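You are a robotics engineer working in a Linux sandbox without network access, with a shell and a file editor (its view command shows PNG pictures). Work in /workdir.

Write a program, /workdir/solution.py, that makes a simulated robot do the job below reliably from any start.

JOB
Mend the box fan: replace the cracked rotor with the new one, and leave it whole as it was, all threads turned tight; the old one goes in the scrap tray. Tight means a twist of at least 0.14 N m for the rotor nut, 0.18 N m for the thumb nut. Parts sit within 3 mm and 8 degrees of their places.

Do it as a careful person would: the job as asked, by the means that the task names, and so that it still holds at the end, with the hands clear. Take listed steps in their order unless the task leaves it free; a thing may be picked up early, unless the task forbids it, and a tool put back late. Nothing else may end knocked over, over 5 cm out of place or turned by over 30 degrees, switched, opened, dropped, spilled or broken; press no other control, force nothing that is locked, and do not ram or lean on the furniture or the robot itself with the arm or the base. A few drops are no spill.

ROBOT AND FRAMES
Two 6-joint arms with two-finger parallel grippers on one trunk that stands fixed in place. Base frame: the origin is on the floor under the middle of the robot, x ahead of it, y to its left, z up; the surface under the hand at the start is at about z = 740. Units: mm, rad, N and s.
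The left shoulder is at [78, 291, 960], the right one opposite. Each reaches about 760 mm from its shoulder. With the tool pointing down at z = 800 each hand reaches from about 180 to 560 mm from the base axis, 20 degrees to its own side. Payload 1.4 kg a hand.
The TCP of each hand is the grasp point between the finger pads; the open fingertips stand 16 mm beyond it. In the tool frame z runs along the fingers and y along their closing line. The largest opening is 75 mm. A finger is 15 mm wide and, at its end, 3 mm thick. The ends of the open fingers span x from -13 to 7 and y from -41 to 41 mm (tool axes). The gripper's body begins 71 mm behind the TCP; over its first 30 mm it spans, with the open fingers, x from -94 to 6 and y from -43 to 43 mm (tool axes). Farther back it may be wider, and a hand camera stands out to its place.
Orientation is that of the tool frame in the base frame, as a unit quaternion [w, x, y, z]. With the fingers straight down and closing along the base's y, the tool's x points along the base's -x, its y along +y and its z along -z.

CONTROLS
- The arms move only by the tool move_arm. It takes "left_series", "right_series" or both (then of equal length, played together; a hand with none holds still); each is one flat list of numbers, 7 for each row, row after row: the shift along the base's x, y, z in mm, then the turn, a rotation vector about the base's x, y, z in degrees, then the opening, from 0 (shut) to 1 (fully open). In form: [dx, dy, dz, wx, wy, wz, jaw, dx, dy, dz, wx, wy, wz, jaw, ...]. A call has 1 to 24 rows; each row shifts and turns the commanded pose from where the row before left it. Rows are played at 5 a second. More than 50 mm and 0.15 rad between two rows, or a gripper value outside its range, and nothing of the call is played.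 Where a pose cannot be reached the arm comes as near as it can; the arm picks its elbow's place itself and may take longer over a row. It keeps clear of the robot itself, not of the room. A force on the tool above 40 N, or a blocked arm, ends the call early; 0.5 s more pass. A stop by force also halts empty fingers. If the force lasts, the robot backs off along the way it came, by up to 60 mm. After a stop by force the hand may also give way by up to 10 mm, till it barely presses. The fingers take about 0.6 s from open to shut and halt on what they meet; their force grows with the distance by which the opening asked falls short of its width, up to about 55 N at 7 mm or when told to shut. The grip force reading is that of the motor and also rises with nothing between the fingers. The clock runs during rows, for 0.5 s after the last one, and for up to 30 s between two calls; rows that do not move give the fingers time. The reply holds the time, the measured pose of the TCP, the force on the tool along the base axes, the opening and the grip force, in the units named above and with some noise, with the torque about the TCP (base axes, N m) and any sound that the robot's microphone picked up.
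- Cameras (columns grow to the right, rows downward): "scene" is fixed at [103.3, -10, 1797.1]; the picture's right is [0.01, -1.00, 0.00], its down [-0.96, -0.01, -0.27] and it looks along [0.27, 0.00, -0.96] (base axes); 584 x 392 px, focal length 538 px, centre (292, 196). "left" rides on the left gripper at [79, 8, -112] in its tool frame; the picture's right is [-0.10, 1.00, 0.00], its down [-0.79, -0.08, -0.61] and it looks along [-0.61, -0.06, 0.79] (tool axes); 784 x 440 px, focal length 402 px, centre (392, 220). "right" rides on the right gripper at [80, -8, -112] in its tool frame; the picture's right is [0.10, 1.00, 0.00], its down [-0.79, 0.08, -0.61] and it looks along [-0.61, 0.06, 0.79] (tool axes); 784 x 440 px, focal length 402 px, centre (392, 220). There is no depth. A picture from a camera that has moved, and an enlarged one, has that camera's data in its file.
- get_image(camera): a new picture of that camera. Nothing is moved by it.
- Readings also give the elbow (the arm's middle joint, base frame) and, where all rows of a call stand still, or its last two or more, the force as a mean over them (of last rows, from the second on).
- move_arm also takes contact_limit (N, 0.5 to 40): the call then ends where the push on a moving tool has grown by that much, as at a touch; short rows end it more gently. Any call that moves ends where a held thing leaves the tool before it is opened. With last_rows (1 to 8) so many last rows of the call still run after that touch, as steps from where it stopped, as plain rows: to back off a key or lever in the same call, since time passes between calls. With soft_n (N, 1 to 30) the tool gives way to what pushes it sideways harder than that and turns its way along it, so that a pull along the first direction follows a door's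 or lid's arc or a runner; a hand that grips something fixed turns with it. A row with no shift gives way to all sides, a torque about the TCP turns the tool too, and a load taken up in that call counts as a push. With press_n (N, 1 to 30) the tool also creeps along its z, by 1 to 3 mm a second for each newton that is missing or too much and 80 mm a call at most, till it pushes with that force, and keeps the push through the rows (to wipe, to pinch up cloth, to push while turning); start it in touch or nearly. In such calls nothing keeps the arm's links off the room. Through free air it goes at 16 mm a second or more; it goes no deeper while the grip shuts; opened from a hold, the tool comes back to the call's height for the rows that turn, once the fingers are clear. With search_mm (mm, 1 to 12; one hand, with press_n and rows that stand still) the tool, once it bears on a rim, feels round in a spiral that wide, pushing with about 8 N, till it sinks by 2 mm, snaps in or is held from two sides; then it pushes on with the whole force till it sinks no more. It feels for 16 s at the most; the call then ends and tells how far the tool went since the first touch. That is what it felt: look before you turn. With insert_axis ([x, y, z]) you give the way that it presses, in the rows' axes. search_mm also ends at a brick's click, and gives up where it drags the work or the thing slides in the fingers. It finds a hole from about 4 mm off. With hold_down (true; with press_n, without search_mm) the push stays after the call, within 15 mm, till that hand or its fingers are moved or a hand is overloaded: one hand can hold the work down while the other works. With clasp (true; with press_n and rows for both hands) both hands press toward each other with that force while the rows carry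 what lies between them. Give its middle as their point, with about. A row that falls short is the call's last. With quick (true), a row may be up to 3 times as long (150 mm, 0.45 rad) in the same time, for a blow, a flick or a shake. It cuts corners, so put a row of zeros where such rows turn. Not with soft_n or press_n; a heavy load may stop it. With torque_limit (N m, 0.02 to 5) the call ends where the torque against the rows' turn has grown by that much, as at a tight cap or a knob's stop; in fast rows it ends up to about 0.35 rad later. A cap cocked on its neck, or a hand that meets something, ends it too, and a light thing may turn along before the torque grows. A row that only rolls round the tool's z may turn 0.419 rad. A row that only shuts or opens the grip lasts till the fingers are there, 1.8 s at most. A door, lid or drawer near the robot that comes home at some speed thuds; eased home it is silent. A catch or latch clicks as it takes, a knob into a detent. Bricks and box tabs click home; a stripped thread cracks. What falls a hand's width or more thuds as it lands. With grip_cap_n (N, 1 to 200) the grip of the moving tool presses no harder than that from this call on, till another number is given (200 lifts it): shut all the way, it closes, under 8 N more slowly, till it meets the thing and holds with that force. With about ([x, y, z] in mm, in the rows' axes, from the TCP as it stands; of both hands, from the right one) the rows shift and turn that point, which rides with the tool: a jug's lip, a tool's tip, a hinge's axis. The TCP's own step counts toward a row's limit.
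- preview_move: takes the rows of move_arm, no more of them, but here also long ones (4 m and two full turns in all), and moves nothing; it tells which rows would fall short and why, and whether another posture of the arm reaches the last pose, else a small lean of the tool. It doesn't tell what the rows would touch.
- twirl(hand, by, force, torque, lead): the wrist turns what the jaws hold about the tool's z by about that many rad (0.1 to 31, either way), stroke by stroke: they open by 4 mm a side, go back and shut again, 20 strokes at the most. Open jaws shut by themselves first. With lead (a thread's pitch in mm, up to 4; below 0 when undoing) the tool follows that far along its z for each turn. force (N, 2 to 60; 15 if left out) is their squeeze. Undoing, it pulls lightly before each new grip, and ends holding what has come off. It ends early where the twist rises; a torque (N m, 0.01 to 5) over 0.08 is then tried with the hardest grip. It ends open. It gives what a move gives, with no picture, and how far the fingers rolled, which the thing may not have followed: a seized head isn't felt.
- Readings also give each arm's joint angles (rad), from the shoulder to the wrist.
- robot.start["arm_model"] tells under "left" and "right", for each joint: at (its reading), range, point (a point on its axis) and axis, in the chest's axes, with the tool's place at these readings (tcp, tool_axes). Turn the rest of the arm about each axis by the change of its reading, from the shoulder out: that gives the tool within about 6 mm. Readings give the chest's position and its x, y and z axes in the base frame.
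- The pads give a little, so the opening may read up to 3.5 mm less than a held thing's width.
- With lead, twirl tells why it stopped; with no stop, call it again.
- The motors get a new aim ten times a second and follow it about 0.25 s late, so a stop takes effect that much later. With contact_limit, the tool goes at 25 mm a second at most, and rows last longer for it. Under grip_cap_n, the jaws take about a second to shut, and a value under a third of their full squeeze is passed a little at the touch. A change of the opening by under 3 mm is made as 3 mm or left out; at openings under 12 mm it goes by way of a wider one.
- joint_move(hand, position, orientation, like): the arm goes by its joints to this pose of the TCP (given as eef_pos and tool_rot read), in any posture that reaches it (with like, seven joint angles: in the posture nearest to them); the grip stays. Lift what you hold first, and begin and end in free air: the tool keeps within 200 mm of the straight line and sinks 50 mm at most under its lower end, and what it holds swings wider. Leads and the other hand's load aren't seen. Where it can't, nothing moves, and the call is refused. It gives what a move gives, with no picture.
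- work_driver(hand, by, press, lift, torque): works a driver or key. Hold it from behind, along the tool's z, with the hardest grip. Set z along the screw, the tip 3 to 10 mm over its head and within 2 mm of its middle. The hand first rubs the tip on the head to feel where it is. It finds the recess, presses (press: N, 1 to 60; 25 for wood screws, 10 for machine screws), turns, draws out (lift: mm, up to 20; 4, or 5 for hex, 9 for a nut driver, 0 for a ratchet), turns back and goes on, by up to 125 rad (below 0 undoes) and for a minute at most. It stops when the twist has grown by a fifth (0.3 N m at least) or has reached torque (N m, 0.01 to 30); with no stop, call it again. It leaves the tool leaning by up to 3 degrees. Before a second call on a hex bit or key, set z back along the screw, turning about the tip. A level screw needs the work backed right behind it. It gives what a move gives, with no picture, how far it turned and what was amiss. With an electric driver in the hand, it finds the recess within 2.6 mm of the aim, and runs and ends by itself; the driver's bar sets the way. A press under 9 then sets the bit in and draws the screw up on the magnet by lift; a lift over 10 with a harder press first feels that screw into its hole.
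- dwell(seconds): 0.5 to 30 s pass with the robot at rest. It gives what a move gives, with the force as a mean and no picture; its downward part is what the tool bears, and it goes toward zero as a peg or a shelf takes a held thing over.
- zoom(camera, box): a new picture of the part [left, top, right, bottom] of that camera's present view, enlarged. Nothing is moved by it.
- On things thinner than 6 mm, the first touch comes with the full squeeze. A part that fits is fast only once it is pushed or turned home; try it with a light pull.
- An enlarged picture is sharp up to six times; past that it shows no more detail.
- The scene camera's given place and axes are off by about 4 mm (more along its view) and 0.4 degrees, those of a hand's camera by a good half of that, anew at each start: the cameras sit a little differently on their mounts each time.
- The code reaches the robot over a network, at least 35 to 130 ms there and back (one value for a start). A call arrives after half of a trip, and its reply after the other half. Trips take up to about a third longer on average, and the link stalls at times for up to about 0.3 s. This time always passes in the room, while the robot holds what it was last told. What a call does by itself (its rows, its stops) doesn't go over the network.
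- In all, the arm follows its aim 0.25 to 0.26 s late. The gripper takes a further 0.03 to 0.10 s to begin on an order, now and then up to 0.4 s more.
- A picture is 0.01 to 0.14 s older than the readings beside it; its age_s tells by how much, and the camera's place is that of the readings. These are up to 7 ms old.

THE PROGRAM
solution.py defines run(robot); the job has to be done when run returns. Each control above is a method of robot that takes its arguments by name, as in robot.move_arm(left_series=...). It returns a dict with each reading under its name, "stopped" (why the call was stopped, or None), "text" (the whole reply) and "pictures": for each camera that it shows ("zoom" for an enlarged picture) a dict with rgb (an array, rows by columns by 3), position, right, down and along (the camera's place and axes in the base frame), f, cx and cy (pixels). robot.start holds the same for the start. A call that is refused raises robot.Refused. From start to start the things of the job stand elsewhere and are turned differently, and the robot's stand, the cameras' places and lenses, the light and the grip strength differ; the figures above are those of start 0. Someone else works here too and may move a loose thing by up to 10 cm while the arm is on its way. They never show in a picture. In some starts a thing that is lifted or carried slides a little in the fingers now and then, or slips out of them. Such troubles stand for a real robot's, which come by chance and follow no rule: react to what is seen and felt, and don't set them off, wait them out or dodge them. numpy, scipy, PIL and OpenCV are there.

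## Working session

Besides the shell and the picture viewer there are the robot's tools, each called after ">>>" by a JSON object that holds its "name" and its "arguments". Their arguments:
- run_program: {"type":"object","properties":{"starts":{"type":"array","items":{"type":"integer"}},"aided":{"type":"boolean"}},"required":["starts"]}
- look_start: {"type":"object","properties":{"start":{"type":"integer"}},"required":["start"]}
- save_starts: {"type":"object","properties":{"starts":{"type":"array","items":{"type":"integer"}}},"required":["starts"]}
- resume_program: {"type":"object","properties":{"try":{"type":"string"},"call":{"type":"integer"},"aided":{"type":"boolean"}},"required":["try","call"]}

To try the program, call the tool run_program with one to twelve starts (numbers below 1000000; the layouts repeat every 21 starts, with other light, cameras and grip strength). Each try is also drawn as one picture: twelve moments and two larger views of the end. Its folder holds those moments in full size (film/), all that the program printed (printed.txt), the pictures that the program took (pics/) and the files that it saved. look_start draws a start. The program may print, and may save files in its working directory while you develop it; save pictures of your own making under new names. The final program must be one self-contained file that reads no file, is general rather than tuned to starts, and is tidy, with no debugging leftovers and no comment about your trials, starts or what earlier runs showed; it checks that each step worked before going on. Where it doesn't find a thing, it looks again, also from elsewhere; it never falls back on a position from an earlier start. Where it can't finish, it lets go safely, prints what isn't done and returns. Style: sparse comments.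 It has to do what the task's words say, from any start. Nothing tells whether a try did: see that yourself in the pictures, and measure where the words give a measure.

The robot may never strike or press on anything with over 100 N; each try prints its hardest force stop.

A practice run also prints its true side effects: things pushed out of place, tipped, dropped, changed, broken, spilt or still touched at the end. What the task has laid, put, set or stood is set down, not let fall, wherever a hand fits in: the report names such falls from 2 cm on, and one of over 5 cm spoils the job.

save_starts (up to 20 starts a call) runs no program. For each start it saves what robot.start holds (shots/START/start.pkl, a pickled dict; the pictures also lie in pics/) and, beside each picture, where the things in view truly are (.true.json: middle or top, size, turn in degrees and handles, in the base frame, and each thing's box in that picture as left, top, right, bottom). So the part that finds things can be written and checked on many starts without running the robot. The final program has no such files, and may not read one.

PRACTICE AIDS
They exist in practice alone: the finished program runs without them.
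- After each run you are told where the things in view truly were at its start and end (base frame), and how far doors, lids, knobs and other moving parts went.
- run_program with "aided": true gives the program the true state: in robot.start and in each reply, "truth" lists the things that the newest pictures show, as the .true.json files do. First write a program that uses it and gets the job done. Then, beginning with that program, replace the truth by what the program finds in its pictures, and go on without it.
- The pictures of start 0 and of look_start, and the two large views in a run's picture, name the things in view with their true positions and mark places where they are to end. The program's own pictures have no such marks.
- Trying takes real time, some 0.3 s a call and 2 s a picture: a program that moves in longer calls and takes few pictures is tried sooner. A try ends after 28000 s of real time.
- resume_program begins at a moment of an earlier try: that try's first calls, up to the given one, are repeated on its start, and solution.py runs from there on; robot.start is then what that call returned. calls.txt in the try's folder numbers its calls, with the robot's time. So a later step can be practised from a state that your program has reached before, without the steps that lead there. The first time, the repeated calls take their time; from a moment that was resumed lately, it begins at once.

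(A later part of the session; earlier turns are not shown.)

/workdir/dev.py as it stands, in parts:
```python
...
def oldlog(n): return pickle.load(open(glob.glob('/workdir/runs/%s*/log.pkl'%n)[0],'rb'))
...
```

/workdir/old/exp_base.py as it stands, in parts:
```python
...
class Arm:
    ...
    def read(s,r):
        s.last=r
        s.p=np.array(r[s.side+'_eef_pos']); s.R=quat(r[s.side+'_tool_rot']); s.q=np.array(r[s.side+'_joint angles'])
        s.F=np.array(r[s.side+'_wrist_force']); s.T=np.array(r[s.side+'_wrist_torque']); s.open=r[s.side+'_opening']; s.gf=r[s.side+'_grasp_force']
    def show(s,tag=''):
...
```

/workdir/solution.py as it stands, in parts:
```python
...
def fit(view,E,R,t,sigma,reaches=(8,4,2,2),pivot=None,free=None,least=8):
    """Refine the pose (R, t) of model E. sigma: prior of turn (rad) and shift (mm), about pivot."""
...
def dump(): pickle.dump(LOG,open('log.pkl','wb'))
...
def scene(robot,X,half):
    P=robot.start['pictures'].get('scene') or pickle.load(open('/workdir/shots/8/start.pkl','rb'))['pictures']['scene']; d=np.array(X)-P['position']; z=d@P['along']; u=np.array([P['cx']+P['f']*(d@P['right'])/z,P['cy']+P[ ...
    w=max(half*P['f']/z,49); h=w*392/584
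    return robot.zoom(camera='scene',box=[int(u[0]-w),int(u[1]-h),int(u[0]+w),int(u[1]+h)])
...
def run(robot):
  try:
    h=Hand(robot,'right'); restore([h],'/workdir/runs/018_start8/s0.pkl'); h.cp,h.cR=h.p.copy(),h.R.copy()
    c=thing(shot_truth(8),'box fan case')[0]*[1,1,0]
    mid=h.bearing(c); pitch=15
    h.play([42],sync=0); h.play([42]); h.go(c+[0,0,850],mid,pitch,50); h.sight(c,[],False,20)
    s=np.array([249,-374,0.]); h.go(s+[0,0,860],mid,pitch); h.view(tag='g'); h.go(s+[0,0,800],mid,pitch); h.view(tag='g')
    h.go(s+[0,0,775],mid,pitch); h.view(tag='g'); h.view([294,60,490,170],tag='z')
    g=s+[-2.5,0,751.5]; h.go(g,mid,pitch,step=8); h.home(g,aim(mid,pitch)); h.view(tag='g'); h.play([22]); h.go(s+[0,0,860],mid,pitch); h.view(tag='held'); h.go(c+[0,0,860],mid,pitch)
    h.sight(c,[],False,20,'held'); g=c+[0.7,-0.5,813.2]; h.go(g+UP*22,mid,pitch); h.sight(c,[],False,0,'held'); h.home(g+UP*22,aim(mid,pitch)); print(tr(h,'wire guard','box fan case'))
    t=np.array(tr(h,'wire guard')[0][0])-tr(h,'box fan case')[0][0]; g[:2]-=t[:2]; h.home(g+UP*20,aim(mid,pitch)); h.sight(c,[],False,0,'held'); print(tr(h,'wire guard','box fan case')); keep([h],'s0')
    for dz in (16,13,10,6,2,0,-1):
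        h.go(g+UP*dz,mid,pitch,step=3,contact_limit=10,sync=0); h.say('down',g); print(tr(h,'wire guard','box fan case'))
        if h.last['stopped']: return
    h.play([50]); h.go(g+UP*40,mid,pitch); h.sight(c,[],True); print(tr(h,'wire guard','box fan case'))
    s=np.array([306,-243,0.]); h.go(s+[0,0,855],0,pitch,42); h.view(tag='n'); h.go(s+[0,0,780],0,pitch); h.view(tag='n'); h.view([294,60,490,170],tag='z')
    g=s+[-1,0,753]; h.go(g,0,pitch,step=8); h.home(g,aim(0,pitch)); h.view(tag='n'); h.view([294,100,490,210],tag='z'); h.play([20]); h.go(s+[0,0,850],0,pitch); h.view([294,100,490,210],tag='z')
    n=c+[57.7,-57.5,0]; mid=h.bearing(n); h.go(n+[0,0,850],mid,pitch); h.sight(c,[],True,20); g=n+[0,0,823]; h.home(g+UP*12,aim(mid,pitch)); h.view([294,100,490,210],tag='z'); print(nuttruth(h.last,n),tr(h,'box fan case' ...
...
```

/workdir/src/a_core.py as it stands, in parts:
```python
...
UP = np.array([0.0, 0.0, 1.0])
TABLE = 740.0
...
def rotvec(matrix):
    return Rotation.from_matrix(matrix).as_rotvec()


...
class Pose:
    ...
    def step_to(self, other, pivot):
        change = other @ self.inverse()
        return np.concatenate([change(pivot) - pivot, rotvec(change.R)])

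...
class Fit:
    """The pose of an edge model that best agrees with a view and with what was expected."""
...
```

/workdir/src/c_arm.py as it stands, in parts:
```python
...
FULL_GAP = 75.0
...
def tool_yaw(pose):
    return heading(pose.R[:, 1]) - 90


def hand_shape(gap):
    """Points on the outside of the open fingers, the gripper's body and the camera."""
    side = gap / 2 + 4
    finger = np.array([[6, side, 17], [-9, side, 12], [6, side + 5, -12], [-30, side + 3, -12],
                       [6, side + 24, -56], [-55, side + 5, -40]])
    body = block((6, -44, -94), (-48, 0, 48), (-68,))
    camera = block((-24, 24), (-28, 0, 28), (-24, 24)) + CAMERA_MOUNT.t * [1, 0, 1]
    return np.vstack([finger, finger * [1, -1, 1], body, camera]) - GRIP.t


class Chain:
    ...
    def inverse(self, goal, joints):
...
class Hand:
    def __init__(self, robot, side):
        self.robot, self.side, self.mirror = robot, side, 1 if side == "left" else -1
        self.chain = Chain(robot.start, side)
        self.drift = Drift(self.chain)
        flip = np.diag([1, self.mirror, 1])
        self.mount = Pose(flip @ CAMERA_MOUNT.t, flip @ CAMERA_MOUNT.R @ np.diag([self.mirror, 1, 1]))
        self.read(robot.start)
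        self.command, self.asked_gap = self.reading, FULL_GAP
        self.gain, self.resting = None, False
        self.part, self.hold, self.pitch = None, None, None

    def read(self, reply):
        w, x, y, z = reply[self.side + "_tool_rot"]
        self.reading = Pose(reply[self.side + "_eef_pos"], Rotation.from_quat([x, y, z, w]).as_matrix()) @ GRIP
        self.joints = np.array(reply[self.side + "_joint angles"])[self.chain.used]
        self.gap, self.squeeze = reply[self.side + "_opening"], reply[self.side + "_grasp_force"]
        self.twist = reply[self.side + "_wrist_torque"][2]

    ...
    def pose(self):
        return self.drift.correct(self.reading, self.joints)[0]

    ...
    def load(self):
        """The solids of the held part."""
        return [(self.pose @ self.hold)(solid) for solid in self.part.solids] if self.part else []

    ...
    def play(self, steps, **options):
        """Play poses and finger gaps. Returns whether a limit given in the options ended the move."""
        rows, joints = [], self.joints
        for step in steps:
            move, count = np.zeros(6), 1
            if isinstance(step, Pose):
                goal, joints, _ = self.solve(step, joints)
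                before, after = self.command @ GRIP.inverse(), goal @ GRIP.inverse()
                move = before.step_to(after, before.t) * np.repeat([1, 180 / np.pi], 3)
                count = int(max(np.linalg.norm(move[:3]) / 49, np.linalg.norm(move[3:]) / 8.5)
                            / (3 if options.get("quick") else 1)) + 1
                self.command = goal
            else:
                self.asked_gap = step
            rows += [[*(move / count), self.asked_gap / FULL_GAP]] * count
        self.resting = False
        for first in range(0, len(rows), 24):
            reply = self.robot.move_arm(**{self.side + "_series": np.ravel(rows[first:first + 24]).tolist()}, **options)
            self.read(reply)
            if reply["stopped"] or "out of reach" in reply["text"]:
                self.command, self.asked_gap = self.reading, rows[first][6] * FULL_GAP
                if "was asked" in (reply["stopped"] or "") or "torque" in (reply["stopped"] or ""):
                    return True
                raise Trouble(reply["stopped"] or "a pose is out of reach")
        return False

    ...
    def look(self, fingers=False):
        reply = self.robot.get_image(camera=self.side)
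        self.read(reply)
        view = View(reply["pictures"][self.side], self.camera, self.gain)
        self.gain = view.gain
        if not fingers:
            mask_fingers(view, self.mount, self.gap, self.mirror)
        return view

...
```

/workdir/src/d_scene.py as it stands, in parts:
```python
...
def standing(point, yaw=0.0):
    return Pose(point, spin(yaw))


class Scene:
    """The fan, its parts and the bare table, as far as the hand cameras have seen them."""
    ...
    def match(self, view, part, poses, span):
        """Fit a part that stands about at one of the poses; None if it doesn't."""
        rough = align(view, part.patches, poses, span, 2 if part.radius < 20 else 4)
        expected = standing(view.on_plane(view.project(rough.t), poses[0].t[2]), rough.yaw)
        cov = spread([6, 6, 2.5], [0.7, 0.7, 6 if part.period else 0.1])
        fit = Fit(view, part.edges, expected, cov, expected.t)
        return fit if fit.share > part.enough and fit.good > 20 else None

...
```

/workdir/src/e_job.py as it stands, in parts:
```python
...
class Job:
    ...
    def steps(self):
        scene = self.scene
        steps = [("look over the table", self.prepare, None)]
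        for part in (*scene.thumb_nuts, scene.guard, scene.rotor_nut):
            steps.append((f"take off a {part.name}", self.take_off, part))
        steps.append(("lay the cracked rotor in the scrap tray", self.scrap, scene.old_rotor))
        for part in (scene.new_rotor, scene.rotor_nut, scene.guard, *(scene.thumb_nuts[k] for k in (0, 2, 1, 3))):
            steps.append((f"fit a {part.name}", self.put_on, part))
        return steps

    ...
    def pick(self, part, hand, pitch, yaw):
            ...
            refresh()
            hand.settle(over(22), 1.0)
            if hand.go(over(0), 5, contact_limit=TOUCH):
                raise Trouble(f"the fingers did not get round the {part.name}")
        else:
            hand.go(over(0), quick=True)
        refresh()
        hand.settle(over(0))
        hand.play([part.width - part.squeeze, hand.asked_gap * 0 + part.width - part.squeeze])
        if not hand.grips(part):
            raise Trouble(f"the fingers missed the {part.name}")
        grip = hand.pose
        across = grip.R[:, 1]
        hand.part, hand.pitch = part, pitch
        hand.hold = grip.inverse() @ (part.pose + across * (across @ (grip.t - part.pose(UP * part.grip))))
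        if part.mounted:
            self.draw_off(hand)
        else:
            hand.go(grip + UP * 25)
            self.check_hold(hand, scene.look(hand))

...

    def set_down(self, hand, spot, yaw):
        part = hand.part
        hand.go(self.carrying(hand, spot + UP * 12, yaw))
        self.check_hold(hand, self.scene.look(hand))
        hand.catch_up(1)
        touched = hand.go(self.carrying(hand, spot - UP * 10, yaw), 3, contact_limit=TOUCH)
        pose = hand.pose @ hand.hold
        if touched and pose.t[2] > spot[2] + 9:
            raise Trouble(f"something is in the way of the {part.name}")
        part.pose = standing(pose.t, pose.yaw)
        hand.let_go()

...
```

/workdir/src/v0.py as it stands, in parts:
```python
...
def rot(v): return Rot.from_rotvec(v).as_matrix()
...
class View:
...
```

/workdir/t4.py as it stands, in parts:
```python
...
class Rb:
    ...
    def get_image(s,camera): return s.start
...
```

```bash
cd /workdir; python - <<'EOF'
s=open('src/d_scene.py').read()
s=s.replace("        return fit if fit.share > part.enough and fit.good > 20 else None","        return fit if fit.share > part.enough and fit.good > 20 and np.trace(fit.cov[:2, :2]) < 25 else None")
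open('src/d_scene.py','w').write(s)
s=open('src/e_job.py').read()
s=s.replace("hand.play([part.width - part.squeeze, hand.asked_gap * 0 + part.width - part.squeeze])","hand.play([part.width - part.squeeze] * 2)")
open('src/e_job.py','w').write(s)
EOF
cat > hooks.py <<'EOF'


# ================================================================ dev hooks
import pickle, time, traceback, os
np.set_printoptions(precision=1, suppress=True, linewidth=200)
RESUME = None
STOP_AFTER = None
class _D: calls = 0; truth = []; t = 0; log = []; job = None; fits = []; step = -1; t0 = time.time(); last = None; states = {}
def _say(*a):
    with open('trace.txt', 'a') as f: print('%4d %6.1f' % (_D.calls, _D.t), *a, file=f)
class _Proxy:
    def __init__(s, r): s.r = r; s.start = r.start; s.Refused = r.Refused
    def __getattr__(s, name):
        f = getattr(s.r, name)
        def call(**kw):
            r = f(**kw); _D.calls += 1; _D.t = r['t']; _D.last = r
            if 'truth' in r and name != 'move_arm': _D.truth = r['truth']
            if name == 'move_arm':
                side = 'left' if 'left_series' in kw else 'right'
                ex = [l for l in r['text'].split('\n') if l and not l.startswith(('left_', 'right_', 't:', 'chest')) and 'joints allow' not in l]
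                rows = np.reshape(kw[side + '_series'], (-1, 7))
                _say('   mv', side[0], len(rows), rows[:, :6].sum(0), 'jaw %.0f' % (rows[-1, 6] * 75), {k: v for k, v in kw.items() if 'series' not in k} or '', 'F', np.array(r[side + '_wrist_force']), 'Tz', r[side + '_wrist_torque'][2], 'gap', r[side + '_opening'], r[side + '_grasp_force'], ex or '')
            return r
        return call
def _true(part, near):
    case = [t for t in _D.truth if t['name'] == 'box fan case']
    if case: _D.case = case[0]
    if not hasattr(_D, 'case'): return None
    c = np.array(_D.case['centre']) * [1, 1, 0]
    name = {'guard': 'wire guard'}.get(part.name, part.name)
    T = [t for t in _D.truth if t['name'] == name and 'centre' in t]
    if not T: return None
    t = min(T, key=lambda t: np.linalg.norm(np.array(t['centre']) - c - [0, 0, TABLE] - near))
    return np.array(t['centre']) - c - [0, 0, TABLE], t['yaw'], t['tilt']
def _cmp(part):
    fan = _D.job.scene.fan; p = fan.inverse() @ part.pose; mid = p(UP * part.height / 2); t = _true(part, mid)
    return '%s at %s yaw %.1f tilt %.1f' % (part.name, p.t, p.yaw, p.tilt) + (' | est-true %s yaw %s tilt %s' % (mid - t[0], t[1], t[2]) if t else '')
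def _pp(p): return None if p is None else (p.t, p.R)
_Fit0 = Fit.__init__
def _fit(s, view, model, *a, **k):
    _Fit0(s, view, model, *a, **k); _D.fits.append(s)
Fit.__init__ = _fit
def _fs(): r = ' '.join('%d/%d' % (f.good, f.visible) for f in _D.fits[-3:]); _D.fits = []; return r
_look0 = Scene.look
def _look(s, hand):
    before = hand.pose; _D.fits = []
    v = _look0(s, hand); st = before.step_to(hand.pose, before.t)
    _say('look', hand.side[0], 'at', s.fan.inverse()(hand.pose.t), 'yaw %.0f' % tool_yaw(hand.pose), v.shows_fan, _fs(), 'innov', st[:3], np.degrees(st[3:]))
    _D.log.append(dict(call=_D.calls, side=hand.side, camera=_pp(v.camera), pose=_pp(hand.pose), before=_pp(before), reading=_pp(hand.reading), joints=hand.joints, mount=_pp(hand.mount), gap=hand.gap, gain=v.gain, truth=_D.truth, fan=_pp(s.fan), shows=v.shows_fan, step=_D.step,
                       part=None if not hand.part else s.parts.index(hand.part), hold=_pp(hand.hold), parts=[(_pp(p.pose), p.mounted, p.lost, p.rise) for p in s.parts]))
    return v
Scene.look = _look
_loc0 = Scene.locate
def _loc(s, view, part):
    r = _loc0(s, view, part); _say('  locate', r, _fs(), _cmp(part) if part.pose is not None else part.name); _D.log[-1]['locate'] = (s.parts.index(part), _pp(part.pose), r); return r
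Scene.locate = _loc
_ins0 = Scene.inspect
def _ins(s, view, hand):
    r = _ins0(s, view, hand); h = standing([0, 0, 0], tool_yaw(hand.pose)).inverse() @ Pose(R=hand.pose.R) @ hand.hold
    _say('  inspect', r, _fs(), 'hold', h(UP * hand.part.grip), np.degrees(h.R[:2, 2]), _cmp(hand.part)); _D.log[-1]['inspect'] = (s.parts.index(hand.part), _pp(hand.part.pose), r); return r
Scene.inspect = _ins
_g0 = Scene.gauge
def _g(s, view, nut):
    r = _g0(s, view, nut); t = _true(nut, nut.seat)
    _say('  gauge', r if r is None else round(r, 2), 'count %.2f' % nut.rise, _fs(), 'true', t); _D.log[-1]['gauge'] = (s.parts.index(nut), nut.rise, r); return r
Scene.gauge = _g
def _wrap(cls, name):
    f = getattr(cls, name)
    def g(s, *a, **k):
        _say('>>', name, *[getattr(x, 'name', None) or getattr(x, 'side', None) or (np.round(x, 1) if isinstance(x, (float, int, np.ndarray)) else '') for x in a])
        try: return f(s, *a, **k)
        except Trouble as e:
            if not hasattr(e, 'said'): e.said = 1; _say('!! TROUBLE', e); print('  [call %d, t %.0f, step %d]' % (_D.calls, _D.t, _D.step), end=' ')
            raise
    setattr(cls, name, g)
for _n in [n for n in ('pick', 'draw_off', 'set_down', 'park', 'insert', 'loosen', 'tighten', 'scrap', 'recover', 'take_off', 'put_on', 'prepare', 'right', 'finish') if hasattr(Job, n)]: _wrap(Job, _n)
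_wrap(Scene, 'search')
def _enc(x):
    S = _D.job.scene
    if isinstance(x, Pose): return ('@pose', x.t, x.R)
    if isinstance(x, Part): return ('@part', S.parts.index(x))
    return x
def _dec(x):
    if isinstance(x, tuple) and x and isinstance(x[0], str) and x[0] == '@pose': return Pose(x[1], x[2])
    if isinstance(x, tuple) and x and isinstance(x[0], str) and x[0] == '@part': return _D.job.scene.parts[x[1]]
    return x
def _objs():
    J = _D.job
    return [J.scene, *J.scene.parts, *J.hands, *[h.drift for h in J.hands]]
def _state():
    ok = (int, float, bool, np.ndarray, np.floating, np.bool_, Pose, type(None))
    return pickle.dumps([{k: _enc(v) for k, v in o.__dict__.items() if isinstance(v, ok) or k == 'part'} for o in _objs()])
def _dump():
    pickle.dump(_D.log, open('log.pkl', 'wb'))
_att0 = Job.attempt
def _att(s, action, part):
    _D.step += 1
    if RESUME and _D.step < _D.first: return True
    if STOP_AFTER is not None and _D.step > STOP_AFTER: return False
    _say('==== step', _D.step, action.__name__, part and part.name, 'real %.0f' % (time.time() - _D.t0))
    _dump()
    def act(p):
        pickle.dump(dict(step=_D.step, state=_state(), case=getattr(_D, 'case', None), start=_D.start), open('state_%d.pkl' % _D.calls, 'wb'))
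        return action(p)
    return _att0(s, act, part)
Job.attempt = _att
_job0 = Job.__init__
def _job(s, robot):
    _D.job = s
    if RESUME:
        st = pickle.load(open('/workdir/runs/%s/state_%d.pkl' % RESUME, 'rb')); now = robot.start; robot.start = _D.start = st['start']
        _job0(s, robot)
        for o, d in zip(_objs(), pickle.loads(st['state'])): o.__dict__.update({k: _dec(v) for k, v in d.items()})
        _D.first, _D.calls = st['step'], RESUME[1]
        if st['case']: _D.case = st['case']
    else:
        _D.start = {k: v for k, v in robot.start.items() if k != 'pictures'}; _job0(s, robot)
Job.__init__ = _job
_run0 = run
def run(robot):
    try: _run0(_Proxy(robot))
    except Exception: traceback.print_exc(); _say(traceback.format_exc()); print(traceback.format_exc()[-1200:])
    finally: _dump(); print('calls', _D.calls, 't', _D.t, 'real %.0f' % (time.time() - _D.t0))
EOF
cat > build.sh <<'EOF'
#!/bin/bash
# build.sh clean | build.sh dev ["extra python"]
cd /workdir
cat src/a_core.py src/b_models.py src/c_arm.py src/d_scene.py src/e_job.py > solution.py
if [ "$1" != clean ]; then cat hooks.py >> solution.py; echo "$2" >> solution.py; fi
python -c "import solution" && wc -l solution.py
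EOF
chmod +x build.sh; ./build.sh dev "STOP_AFTER=2"
```

```text
1582 solution.py
```

>>> {"name": "run_program", "arguments": {"starts": [0,4,8], "aided": true}}

```text
start 0: the program ran to its end; ended at 0 s after 1 calls; force stops 0; side effects: none; picture: runs/020_start0/film.png
truly, at the start (base frame, mm): new rotor middle [364.0, 324.0, 751.0], turned -42.0 degrees; wire guard middle [358.0, 10.0, 807.0], turned -90.0 degrees; rotor nut middle [358.0, 10.0, 792.0], turned -90.0 degrees; thumb nut middle [301.0, 67.0, 813.0], turned -90.0 degrees; thumb nut middle [415.0, 67.0, 813.0], turned -90.0 degrees; thumb nut middle [301.0, -47.0, 813.0], turned -90.0 degrees; thumb nut middle [415.0, -47.0, 813.0], turned -90.0 degrees; cracked rotor middle [358.0, 10.0, 773.0], turned -90.0 degrees; scrap tray top [418.0, -290.0, 744.0], turned -90.0 degrees; box fan case middle [358.0, 10.0, 781.0], turned -90.0 degrees; scrap tray middle [418.0, -290.0, 757.0], turned -90.0 degrees; box fan leaflet middle [663.0, 91.0, 873.0], turned -76.0 degrees
truly, at the end (base frame, mm): new rotor middle [364.0, 324.0, 751.0], turned -42.0 degrees; wire guard middle [358.0, 10.0, 807.0], turned -90.0 degrees; rotor nut middle [358.0, 10.0, 792.0], turned -90.0 degrees; thumb nut middle [301.0, 67.0, 813.0], turned -90.0 degrees; thumb nut middle [415.0, 67.0, 813.0], turned -90.0 degrees; thumb nut middle [301.0, -47.0, 813.0], turned -90.0 degrees; thumb nut middle [415.0, -47.0, 813.0], turned -90.0 degrees; cracked rotor middle [358.0, 10.0, 773.0], turned -90.0 degrees; scrap tray top [418.0, -290.0, 744.0], turned -90.0 degrees; box fan case middle [358.0, 10.0, 781.0], turned -90.0 degrees; scrap tray middle [418.0, -290.0, 757.0], turned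 -90.0 degrees; box fan leaflet middle [663.0, 91.0, 873.0], turned -76.0 degrees
Traceback (most recent call last):
  File "solution.py", line 1579, in run
    try: _run0(_Proxy(robot))
         ~~~~~^^^^^^^^^^^^^^^
  File "solution.py", line 1453, in run
    while steps and job.attempt(*steps[0][1:]):
                    ~~~~~~~~~~~^^^^^^^^^^^^^^^
  File "solution.py", line 1563, in _att
    return _att0(s, act, part)
  File "solution.py", line 1436, in attempt
    action(part)
    ~~~~~~^^^^^^
  File "solution.py", line 1562, in act
    return action(p)
  File "solution.py", line 1529, in g
    try: return f(s, *a, **k)
                ~^^^^^^^^^^^^
  File "solution.py", line 1159, in prepare
    hand.calibrate()
    ~~~~~~~~~~~~~~^^
  File "solution.py", line 861, in calibrate
    view = self.look(fingers=True)
  File "solution.py", line 851, in look
    reply = self.robot.get_image(camera=self.side)
  File "solution.py", line 1474, in call
    r = f(**kw); _D.calls += 1; _D.t = r['t']; _D.last = r
                                       ~^^^^^
KeyError: 't'
Traceback (most recent call last):
  File "solution.py", line 1579, in run
    try: _run0(_Proxy(robot))
         ~~~~~^^^^^^^^^^^^^^^
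  File "solution.py", line 1453, in run
    while steps and job.attempt(*steps[0][1:]):
                    ~~~~~~~~~~~^^^^^^^^^^^^^^^
  File "solution.py", line 1563, in _att
    return _att0(s, act, part)
  File "solution.py", line 1436, in attempt
    action(part)
    ~~~~~~^^^^^^
  File "solution.py", line 1562, in act
    return action(p)
  File "solution.py", line 1529, in g
    try: return f(s, *a, **k)
                ~^^^^^^^^^^^^
  File "solution.py", line 1159, in prepare
    hand.calibrate()
    ~~~~~~~~~~~~~~^^
  File "solution.py", line 861, in calibrate
    view = self.look(fingers=True)
  File "solution.py", line 851, in look
    reply = self.robot.get_image(camera=self.side)
  File "solution.py", line 1474, in call
    r = f(**kw); _D.calls += 1; _D.t = r['t']; _D.last = r
                                       ~^^^^^
KeyError: 't'

calls 1 t 0 real 1

start 4: the program ran to its end; ended at 0 s after 1 calls; force stops 0; side effects: none; picture: runs/020_start4/film.png
truly, at the start (base frame, mm): new rotor middle [509.0, 155.0, 751.0], turned 42.0 degrees; wire guard middle [458.0, -40.0, 807.0], turned -90.0 degrees; rotor nut middle [458.0, -40.0, 792.0], turned -90.0 degrees; thumb nut middle [401.0, 17.0, 813.0], turned -90.0 degrees; thumb nut middle [515.0, 17.0, 813.0], turned -90.0 degrees; thumb nut middle [401.0, -97.0, 813.0], turned -90.0 degrees; thumb nut middle [515.0, -97.0, 813.0], turned -90.0 degrees; cracked rotor middle [458.0, -40.0, 773.0], turned -90.0 degrees; scrap tray top [518.0, -340.0, 744.0], turned -90.0 degrees; box fan case middle [458.0, -40.0, 781.0], turned -90.0 degrees; scrap tray middle [518.0, -340.0, 757.0], turned -90.0 degrees
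truly, at the end (base frame, mm): new rotor middle [509.0, 155.0, 751.0], turned 42.0 degrees; wire guard middle [458.0, -40.0, 807.0], turned -90.0 degrees; rotor nut middle [458.0, -40.0, 792.0], turned -90.0 degrees; thumb nut middle [401.0, 17.0, 813.0], turned -90.0 degrees; thumb nut middle [515.0, 17.0, 813.0], turned -90.0 degrees; thumb nut middle [401.0, -97.0, 813.0], turned -90.0 degrees; thumb nut middle [515.0, -97.0, 813.0], turned -90.0 degrees; cracked rotor middle [458.0, -40.0, 773.0], turned -90.0 degrees; scrap tray top [518.0, -340.0, 744.0], turned -90.0 degrees; box fan case middle [458.0, -40.0, 781.0], turned -90.0 degrees; scrap tray middle [518.0, -340.0, 757.0], turned -90.0 degrees
Traceback (most recent call last):
  File "solution.py", line 1579, in run
    try: _run0(_Proxy(robot))
         ~~~~~^^^^^^^^^^^^^^^
  File "solution.py", line 1453, in run
    while steps and job.attempt(*steps[0][1:]):
                    ~~~~~~~~~~~^^^^^^^^^^^^^^^
  File "solution.py", line 1563, in _att
    return _att0(s, act, part)
  File "solution.py", line 1436, in attempt
    action(part)
    ~~~~~~^^^^^^
  File "solution.py", line 1562, in act
    return action(p)
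  File "solution.py", line 1529, in g
    try: return f(s, *a, **k)
                ~^^^^^^^^^^^^
  File "solution.py", line 1159, in prepare
    hand.calibrate()
    ~~~~~~~~~~~~~~^^
  File "solution.py", line 861, in calibrate
    view = self.look(fingers=True)
  File "solution.py", line 851, in look
    reply = self.robot.get_image(camera=self.side)
  File "solution.py", line 1474, in call
    r = f(**kw); _D.calls += 1; _D.t = r['t']; _D.last = r
                                       ~^^^^^
KeyError: 't'
Traceback (most recent call last):
  File "solution.py", line 1579, in run
    try: _run0(_Proxy(robot))
         ~~~~~^^^^^^^^^^^^^^^
  File "solution.py", line 1453, in run
    while steps and job.attempt(*steps[0][1:]):
                    ~~~~~~~~~~~^^^^^^^^^^^^^^^
  File "solution.py", line 1563, in _att
    return _att0(s, act, part)
  File "solution.py", line 1436, in attempt
    action(part)
    ~~~~~~^^^^^^
  File "solution.py", line 1562, in act
    return action(p)
  File "solution.py", line 1529, in g
    try: return f(s, *a, **k)
                ~^^^^^^^^^^^^
  File "solution.py", line 1159, in prepare
    hand.calibrate()
    ~~~~~~~~~~~~~~^^
  File "solution.py", line 861, in calibrate
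    view = self.look(fingers=True)
  File "solution.py", line 851, in look
    reply = self.robot.get_image(camera=self.side)
  File "solution.py", line 1474, in call
    r = f(**kw); _D.calls += 1; _D.t = r['t']; _D.last = r
                                       ~^^^^^
KeyError: 't'

calls 1 t 0 real 1

start 8: the program ran to its end; ended at 0 s after 1 calls; force stops 0; side effects: none; picture: runs/020_start8/film.png
truly, at the start (base frame, mm): new rotor middle [370.0, 128.0, 751.0], turned -102.0 degrees; wire guard middle [358.0, -90.0, 807.0], turned -90.0 degrees; rotor nut middle [358.0, -90.0, 792.0], turned -90.0 degrees; thumb nut middle [301.0, -33.0, 813.0], turned -90.0 degrees; thumb nut middle [415.0, -33.0, 813.0], turned -90.0 degrees; thumb nut middle [301.0, -147.0, 813.0], turned -90.0 degrees; thumb nut middle [415.0, -147.0, 813.0], turned -90.0 degrees; cracked rotor middle [358.0, -90.0, 773.0], turned -90.0 degrees; scrap tray top [418.0, -390.0, 744.0], turned -90.0 degrees; box fan case middle [358.0, -90.0, 781.0], turned -90.0 degrees; scrap tray middle [418.0, -390.0, 757.0], turned -90.0 degrees; box fan leaflet middle [629.0, 19.0, 873.0], turned -86.0 degrees
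truly, at the end (base frame, mm): new rotor middle [370.0, 128.0, 751.0], turned -102.0 degrees; wire guard middle [358.0, -90.0, 807.0], turned -90.0 degrees; rotor nut middle [358.0, -90.0, 792.0], turned -90.0 degrees; thumb nut middle [301.0, -33.0, 813.0], turned -90.0 degrees; thumb nut middle [415.0, -33.0, 813.0], turned -90.0 degrees; thumb nut middle [301.0, -147.0, 813.0], turned -90.0 degrees; thumb nut middle [415.0, -147.0, 813.0], turned -90.0 degrees; cracked rotor middle [358.0, -90.0, 773.0], turned -90.0 degrees; scrap tray top [418.0, -390.0, 744.0], turned -90.0 degrees; box fan case middle [358.0, -90.0, 781.0], turned -90.0 degrees; scrap tray middle [418.0, -390.0, 757.0], turned -90.0 degrees; box fan leaflet middle [629.0, 19.0, 873.0], turned -86.0 degrees
Traceback (most recent call last):
  File "solution.py", line 1579, in run
    try: _run0(_Proxy(robot))
         ~~~~~^^^^^^^^^^^^^^^
  File "solution.py", line 1453, in run
    while steps and job.attempt(*steps[0][1:]):
                    ~~~~~~~~~~~^^^^^^^^^^^^^^^
  File "solution.py", line 1563, in _att
    return _att0(s, act, part)
  File "solution.py", line 1436, in attempt
    action(part)
    ~~~~~~^^^^^^
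  File "solution.py", line 1562, in act
    return action(p)
  File "solution.py", line 1529, in g
    try: return f(s, *a, **k)
                ~^^^^^^^^^^^^
  File "solution.py", line 1159, in prepare
    hand.calibrate()
    ~~~~~~~~~~~~~~^^
  File "solution.py", line 861, in calibrate
    view = self.look(fingers=True)
  File "solution.py", line 851, in look
    reply = self.robot.get_image(camera=self.side)
  File "solution.py", line 1474, in call
    r = f(**kw); _D.calls += 1; _D.t = r['t']; _D.last = r
                                       ~^^^^^
KeyError: 't'
Traceback (most recent call last):
  File "solution.py", line 1579, in run
    try: _run0(_Proxy(robot))
         ~~~~~^^^^^^^^^^^^^^^
  File "solution.py", line 1453, in run
    while steps and job.attempt(*steps[0][1:]):
                    ~~~~~~~~~~~^^^^^^^^^^^^^^^
  File "solution.py", line 1563, in _att
    return _att0(s, act, part)
  File "solution.py", line 1436, in attempt
    action(part)
    ~~~~~~^^^^^^
  File "solution.py", line 1562, in act
    return action(p)
  File "solution.py", line 1529, in g
    try: return f(s, *a, **k)
                ~^^^^^^^^^^^^
  File "solution.py", line 1159, in prepare
    hand.calibrate()
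    ~~~~~~~~~~~~~~^^
  File "solution.py", line 861, in calibrate
    view = self.look(fingers=True)
  File "solution.py", line 851, in look
    reply = self.robot.get_image(camera=self.side)
  File "solution.py", line 1474, in call
    r = f(**kw); _D.calls += 1; _D.t = r['t']; _D.last = r
                                       ~^^^^^
KeyError: 't'

calls 1 t 0 real 1
```

```bash
cd /workdir; wc -l src/*.py; python - <<'EOF'
from dev import *
from scipy.spatial.transform import Rotation
for n in ('014','016','019'):
    L=oldlog(n); out=[]
    for l in L:
        P=l['pic']; cam=Pose(P['position'],np.array([P['right'],P['down'],P['along']]).T); m=Pose(l['p'],l['R']).inverse()@cam
        out.append(np.r_[m.t,np.degrees(rotvec(m.R))])
    out=np.array(out); print(n,len(out),np.median(out,0),'dev',np.abs(out-np.median(out,0)).max(0),out.std(0))
EOF
```

```text
  372 src/a_core.py
  217 src/b_models.py
  278 src/c_arm.py
  195 src/d_scene.py
  396 src/e_job.py
  231 src/v0.py
 1689 total
014 10 [  79.86   -7.75 -111.34  -30.59  -27.75   81.03] dev [0.46 0.29 0.93 0.08 0.19 0.07] [0.22 0.13 0.38 0.05 0.08 0.03]
016 2 [  79.81   -7.67 -111.67  -30.51  -27.75   80.99] dev [0.   0.   0.   0.   0.   0.01] [0.   0.   0.   0.   0.   0.01]
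019 10 [  79.73   -7.75 -111.51  -30.61  -27.74   81.07] dev [0.27 0.43 0.41 0.04 0.14 0.12] [0.15 0.25 0.18 0.03 0.08 0.04]
```

```bash
cd /workdir; mv src/v0.py old/v0_src.py; python - <<'EOF'
s=open('src/c_arm.py').read()
s=s.replace('''        self.command, self.asked_gap = self.reading, FULL_GAP
''','''        self.from_lens = lens_pose(robot.start["pictures"][side]).inverse() @ self.reading
        self.command, self.asked_gap = self.reading, FULL_GAP
''')
s=s.replace('''        reply = self.robot.get_image(camera=self.side)
        self.read(reply)
        view = View(reply["pictures"][self.side], self.camera, self.gain)
''','''        picture = self.robot.get_image(camera=self.side)["pictures"][self.side]
        self.reading = lens_pose(picture) @ self.from_lens
        view = View(picture, self.camera, self.gain)
''')
s=s.replace('''def hand_shape(gap):''','''def lens_pose(picture):
    return Pose(picture["position"], rot(rotvec(np.column_stack([picture[k] for k in ("right", "down", "along")]))))


def hand_shape(gap):''')
open('src/c_arm.py','w').write(s)
s=open('hooks.py').read()
s=s.replace("_D.t = r['t'];","_D.t = r.get('t', _D.t);")
s=s.replace("_D.start = {k: v for k, v in robot.start.items() if k != 'pictures'};","_D.start = dict(robot.start); _D.start['pictures'] = {c: {k: v for k, v in p.items() if k != 'rgb'} for c, p in robot.start['pictures'].items()};")
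s=s.replace("traceback.print_exc(); ","").replace("[-1200:]","[-600:]")
open('hooks.py','w').write(s)
EOF
./build.sh dev "STOP_AFTER=2"
```

```text
1587 solution.py
```

>>> {"name": "run_program", "arguments": {"starts": [0,8], "aided": true}}

```text
start 0: the program ran to its end; ended at 214 s after 110 calls; force stops 0; side effects: none; picture: runs/021_start0/film.png
truly, at the start (base frame, mm): new rotor middle [364.0, 324.0, 751.0], turned -42.0 degrees; wire guard middle [358.0, 10.0, 807.0], turned -90.0 degrees; rotor nut middle [358.0, 10.0, 792.0], turned -90.0 degrees; thumb nut middle [301.0, 67.0, 813.0], turned -90.0 degrees; thumb nut middle [415.0, 67.0, 813.0], turned -90.0 degrees; thumb nut middle [301.0, -47.0, 813.0], turned -90.0 degrees; thumb nut middle [415.0, -47.0, 813.0], turned -90.0 degrees; cracked rotor middle [358.0, 10.0, 773.0], turned -90.0 degrees; scrap tray top [418.0, -290.0, 744.0], turned -90.0 degrees; box fan case middle [358.0, 10.0, 781.0], turned -90.0 degrees; scrap tray middle [418.0, -290.0, 757.0], turned -90.0 degrees; box fan leaflet middle [663.0, 91.0, 873.0], turned -76.0 degrees
truly, at the end (base frame, mm): new rotor middle [364.0, 324.0, 751.0], turned -42.0 degrees; wire guard middle [358.0, 10.0, 807.0], turned -90.0 degrees; rotor nut middle [358.0, 10.0, 792.0], turned -90.0 degrees; thumb nut middle [318.0, 162.0, 750.0], turned -86.0 degrees; thumb nut middle [392.0, 162.0, 750.0], turned -99.0 degrees; thumb nut middle [301.0, -48.0, 813.0], turned -90.0 degrees; thumb nut middle [415.0, -47.0, 813.0], turned -90.0 degrees; cracked rotor middle [358.0, 10.0, 773.0], turned -89.0 degrees; scrap tray top [418.0, -290.0, 744.0], turned -90.0 degrees; scrap tray middle [418.0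, -290.0, 757.0], turned -90.0 degrees
Not done: take off a thumb nut; take off a thumb nut; take off a guard; take off a rotor nut; lay the cracked rotor in the scrap tray; fit a new rotor; fit a rotor nut; fit a guard; fit a thumb nut; fit a thumb nut; fit a thumb nut; fit a thumb nut
calls 110 t 214.2 real 229

start 8: the program ran to its end; ended at 57 s after 60 calls; force stops 0; side effects: none; picture: runs/021_start8/film.png
truly, at the start (base frame, mm): new rotor middle [370.0, 128.0, 751.0], turned -102.0 degrees; wire guard middle [358.0, -90.0, 807.0], turned -90.0 degrees; rotor nut middle [358.0, -90.0, 792.0], turned -90.0 degrees; thumb nut middle [301.0, -33.0, 813.0], turned -90.0 degrees; thumb nut middle [415.0, -33.0, 813.0], turned -90.0 degrees; thumb nut middle [301.0, -147.0, 813.0], turned -90.0 degrees; thumb nut middle [415.0, -147.0, 813.0], turned -90.0 degrees; cracked rotor middle [358.0, -90.0, 773.0], turned -90.0 degrees; scrap tray top [418.0, -390.0, 744.0], turned -90.0 degrees; box fan case middle [358.0, -90.0, 781.0], turned -90.0 degrees; scrap tray middle [418.0, -390.0, 757.0], turned -90.0 degrees; box fan leaflet middle [629.0, 19.0, 873.0], turned -86.0 degrees
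truly, at the end (base frame, mm): new rotor middle [370.0, 128.0, 751.0], turned -102.0 degrees; wire guard middle [358.0, -90.0, 807.0], turned -90.0 degrees; rotor nut middle [358.0, -90.0, 792.0], turned -90.0 degrees; thumb nut middle [301.0, -33.0, 813.0], turned -90.0 degrees; thumb nut middle [415.0, -33.0, 813.0], turned -90.0 degrees; thumb nut middle [301.0, -147.0, 813.0], turned -90.0 degrees; thumb nut middle [415.0, -147.0, 813.0], turned -90.0 degrees; cracked rotor middle [358.0, -90.0, 773.0], turned -90.0 degrees; scrap tray top [418.0, -390.0, 744.0], turned -90.0 degrees; scrap tray middle [418.0, -390.0, 757.0], turned -90.0 degrees; box fan case middle [358.0, -90.0, 781.0], turned -90.0 degrees
  [call 25, t 22, step 1] Trouble: the fan is not where it was
  [call 31, t 27, step 1] Trouble: the fan is not where it was
  [call 37, t 33, step 1] Trouble: the fan is not where it was
  [call 43, t 39, step 1] Trouble: the fan is not where it was
  [call 49, t 45, step 1] Trouble: the fan is not where it was
  [call 55, t 51, step 1] Trouble: the fan is not where it was
Not done: take off a thumb nut; take off a thumb nut; take off a thumb nut; take off a thumb nut; take off a guard; take off a rotor nut; lay the cracked rotor in the scrap tray; fit a new rotor; fit a rotor nut; fit a guard; fit a thumb nut; fit a thumb nut; fit a thumb nut; fit a thumb nut
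calls 60 t 57.4 real 44
```

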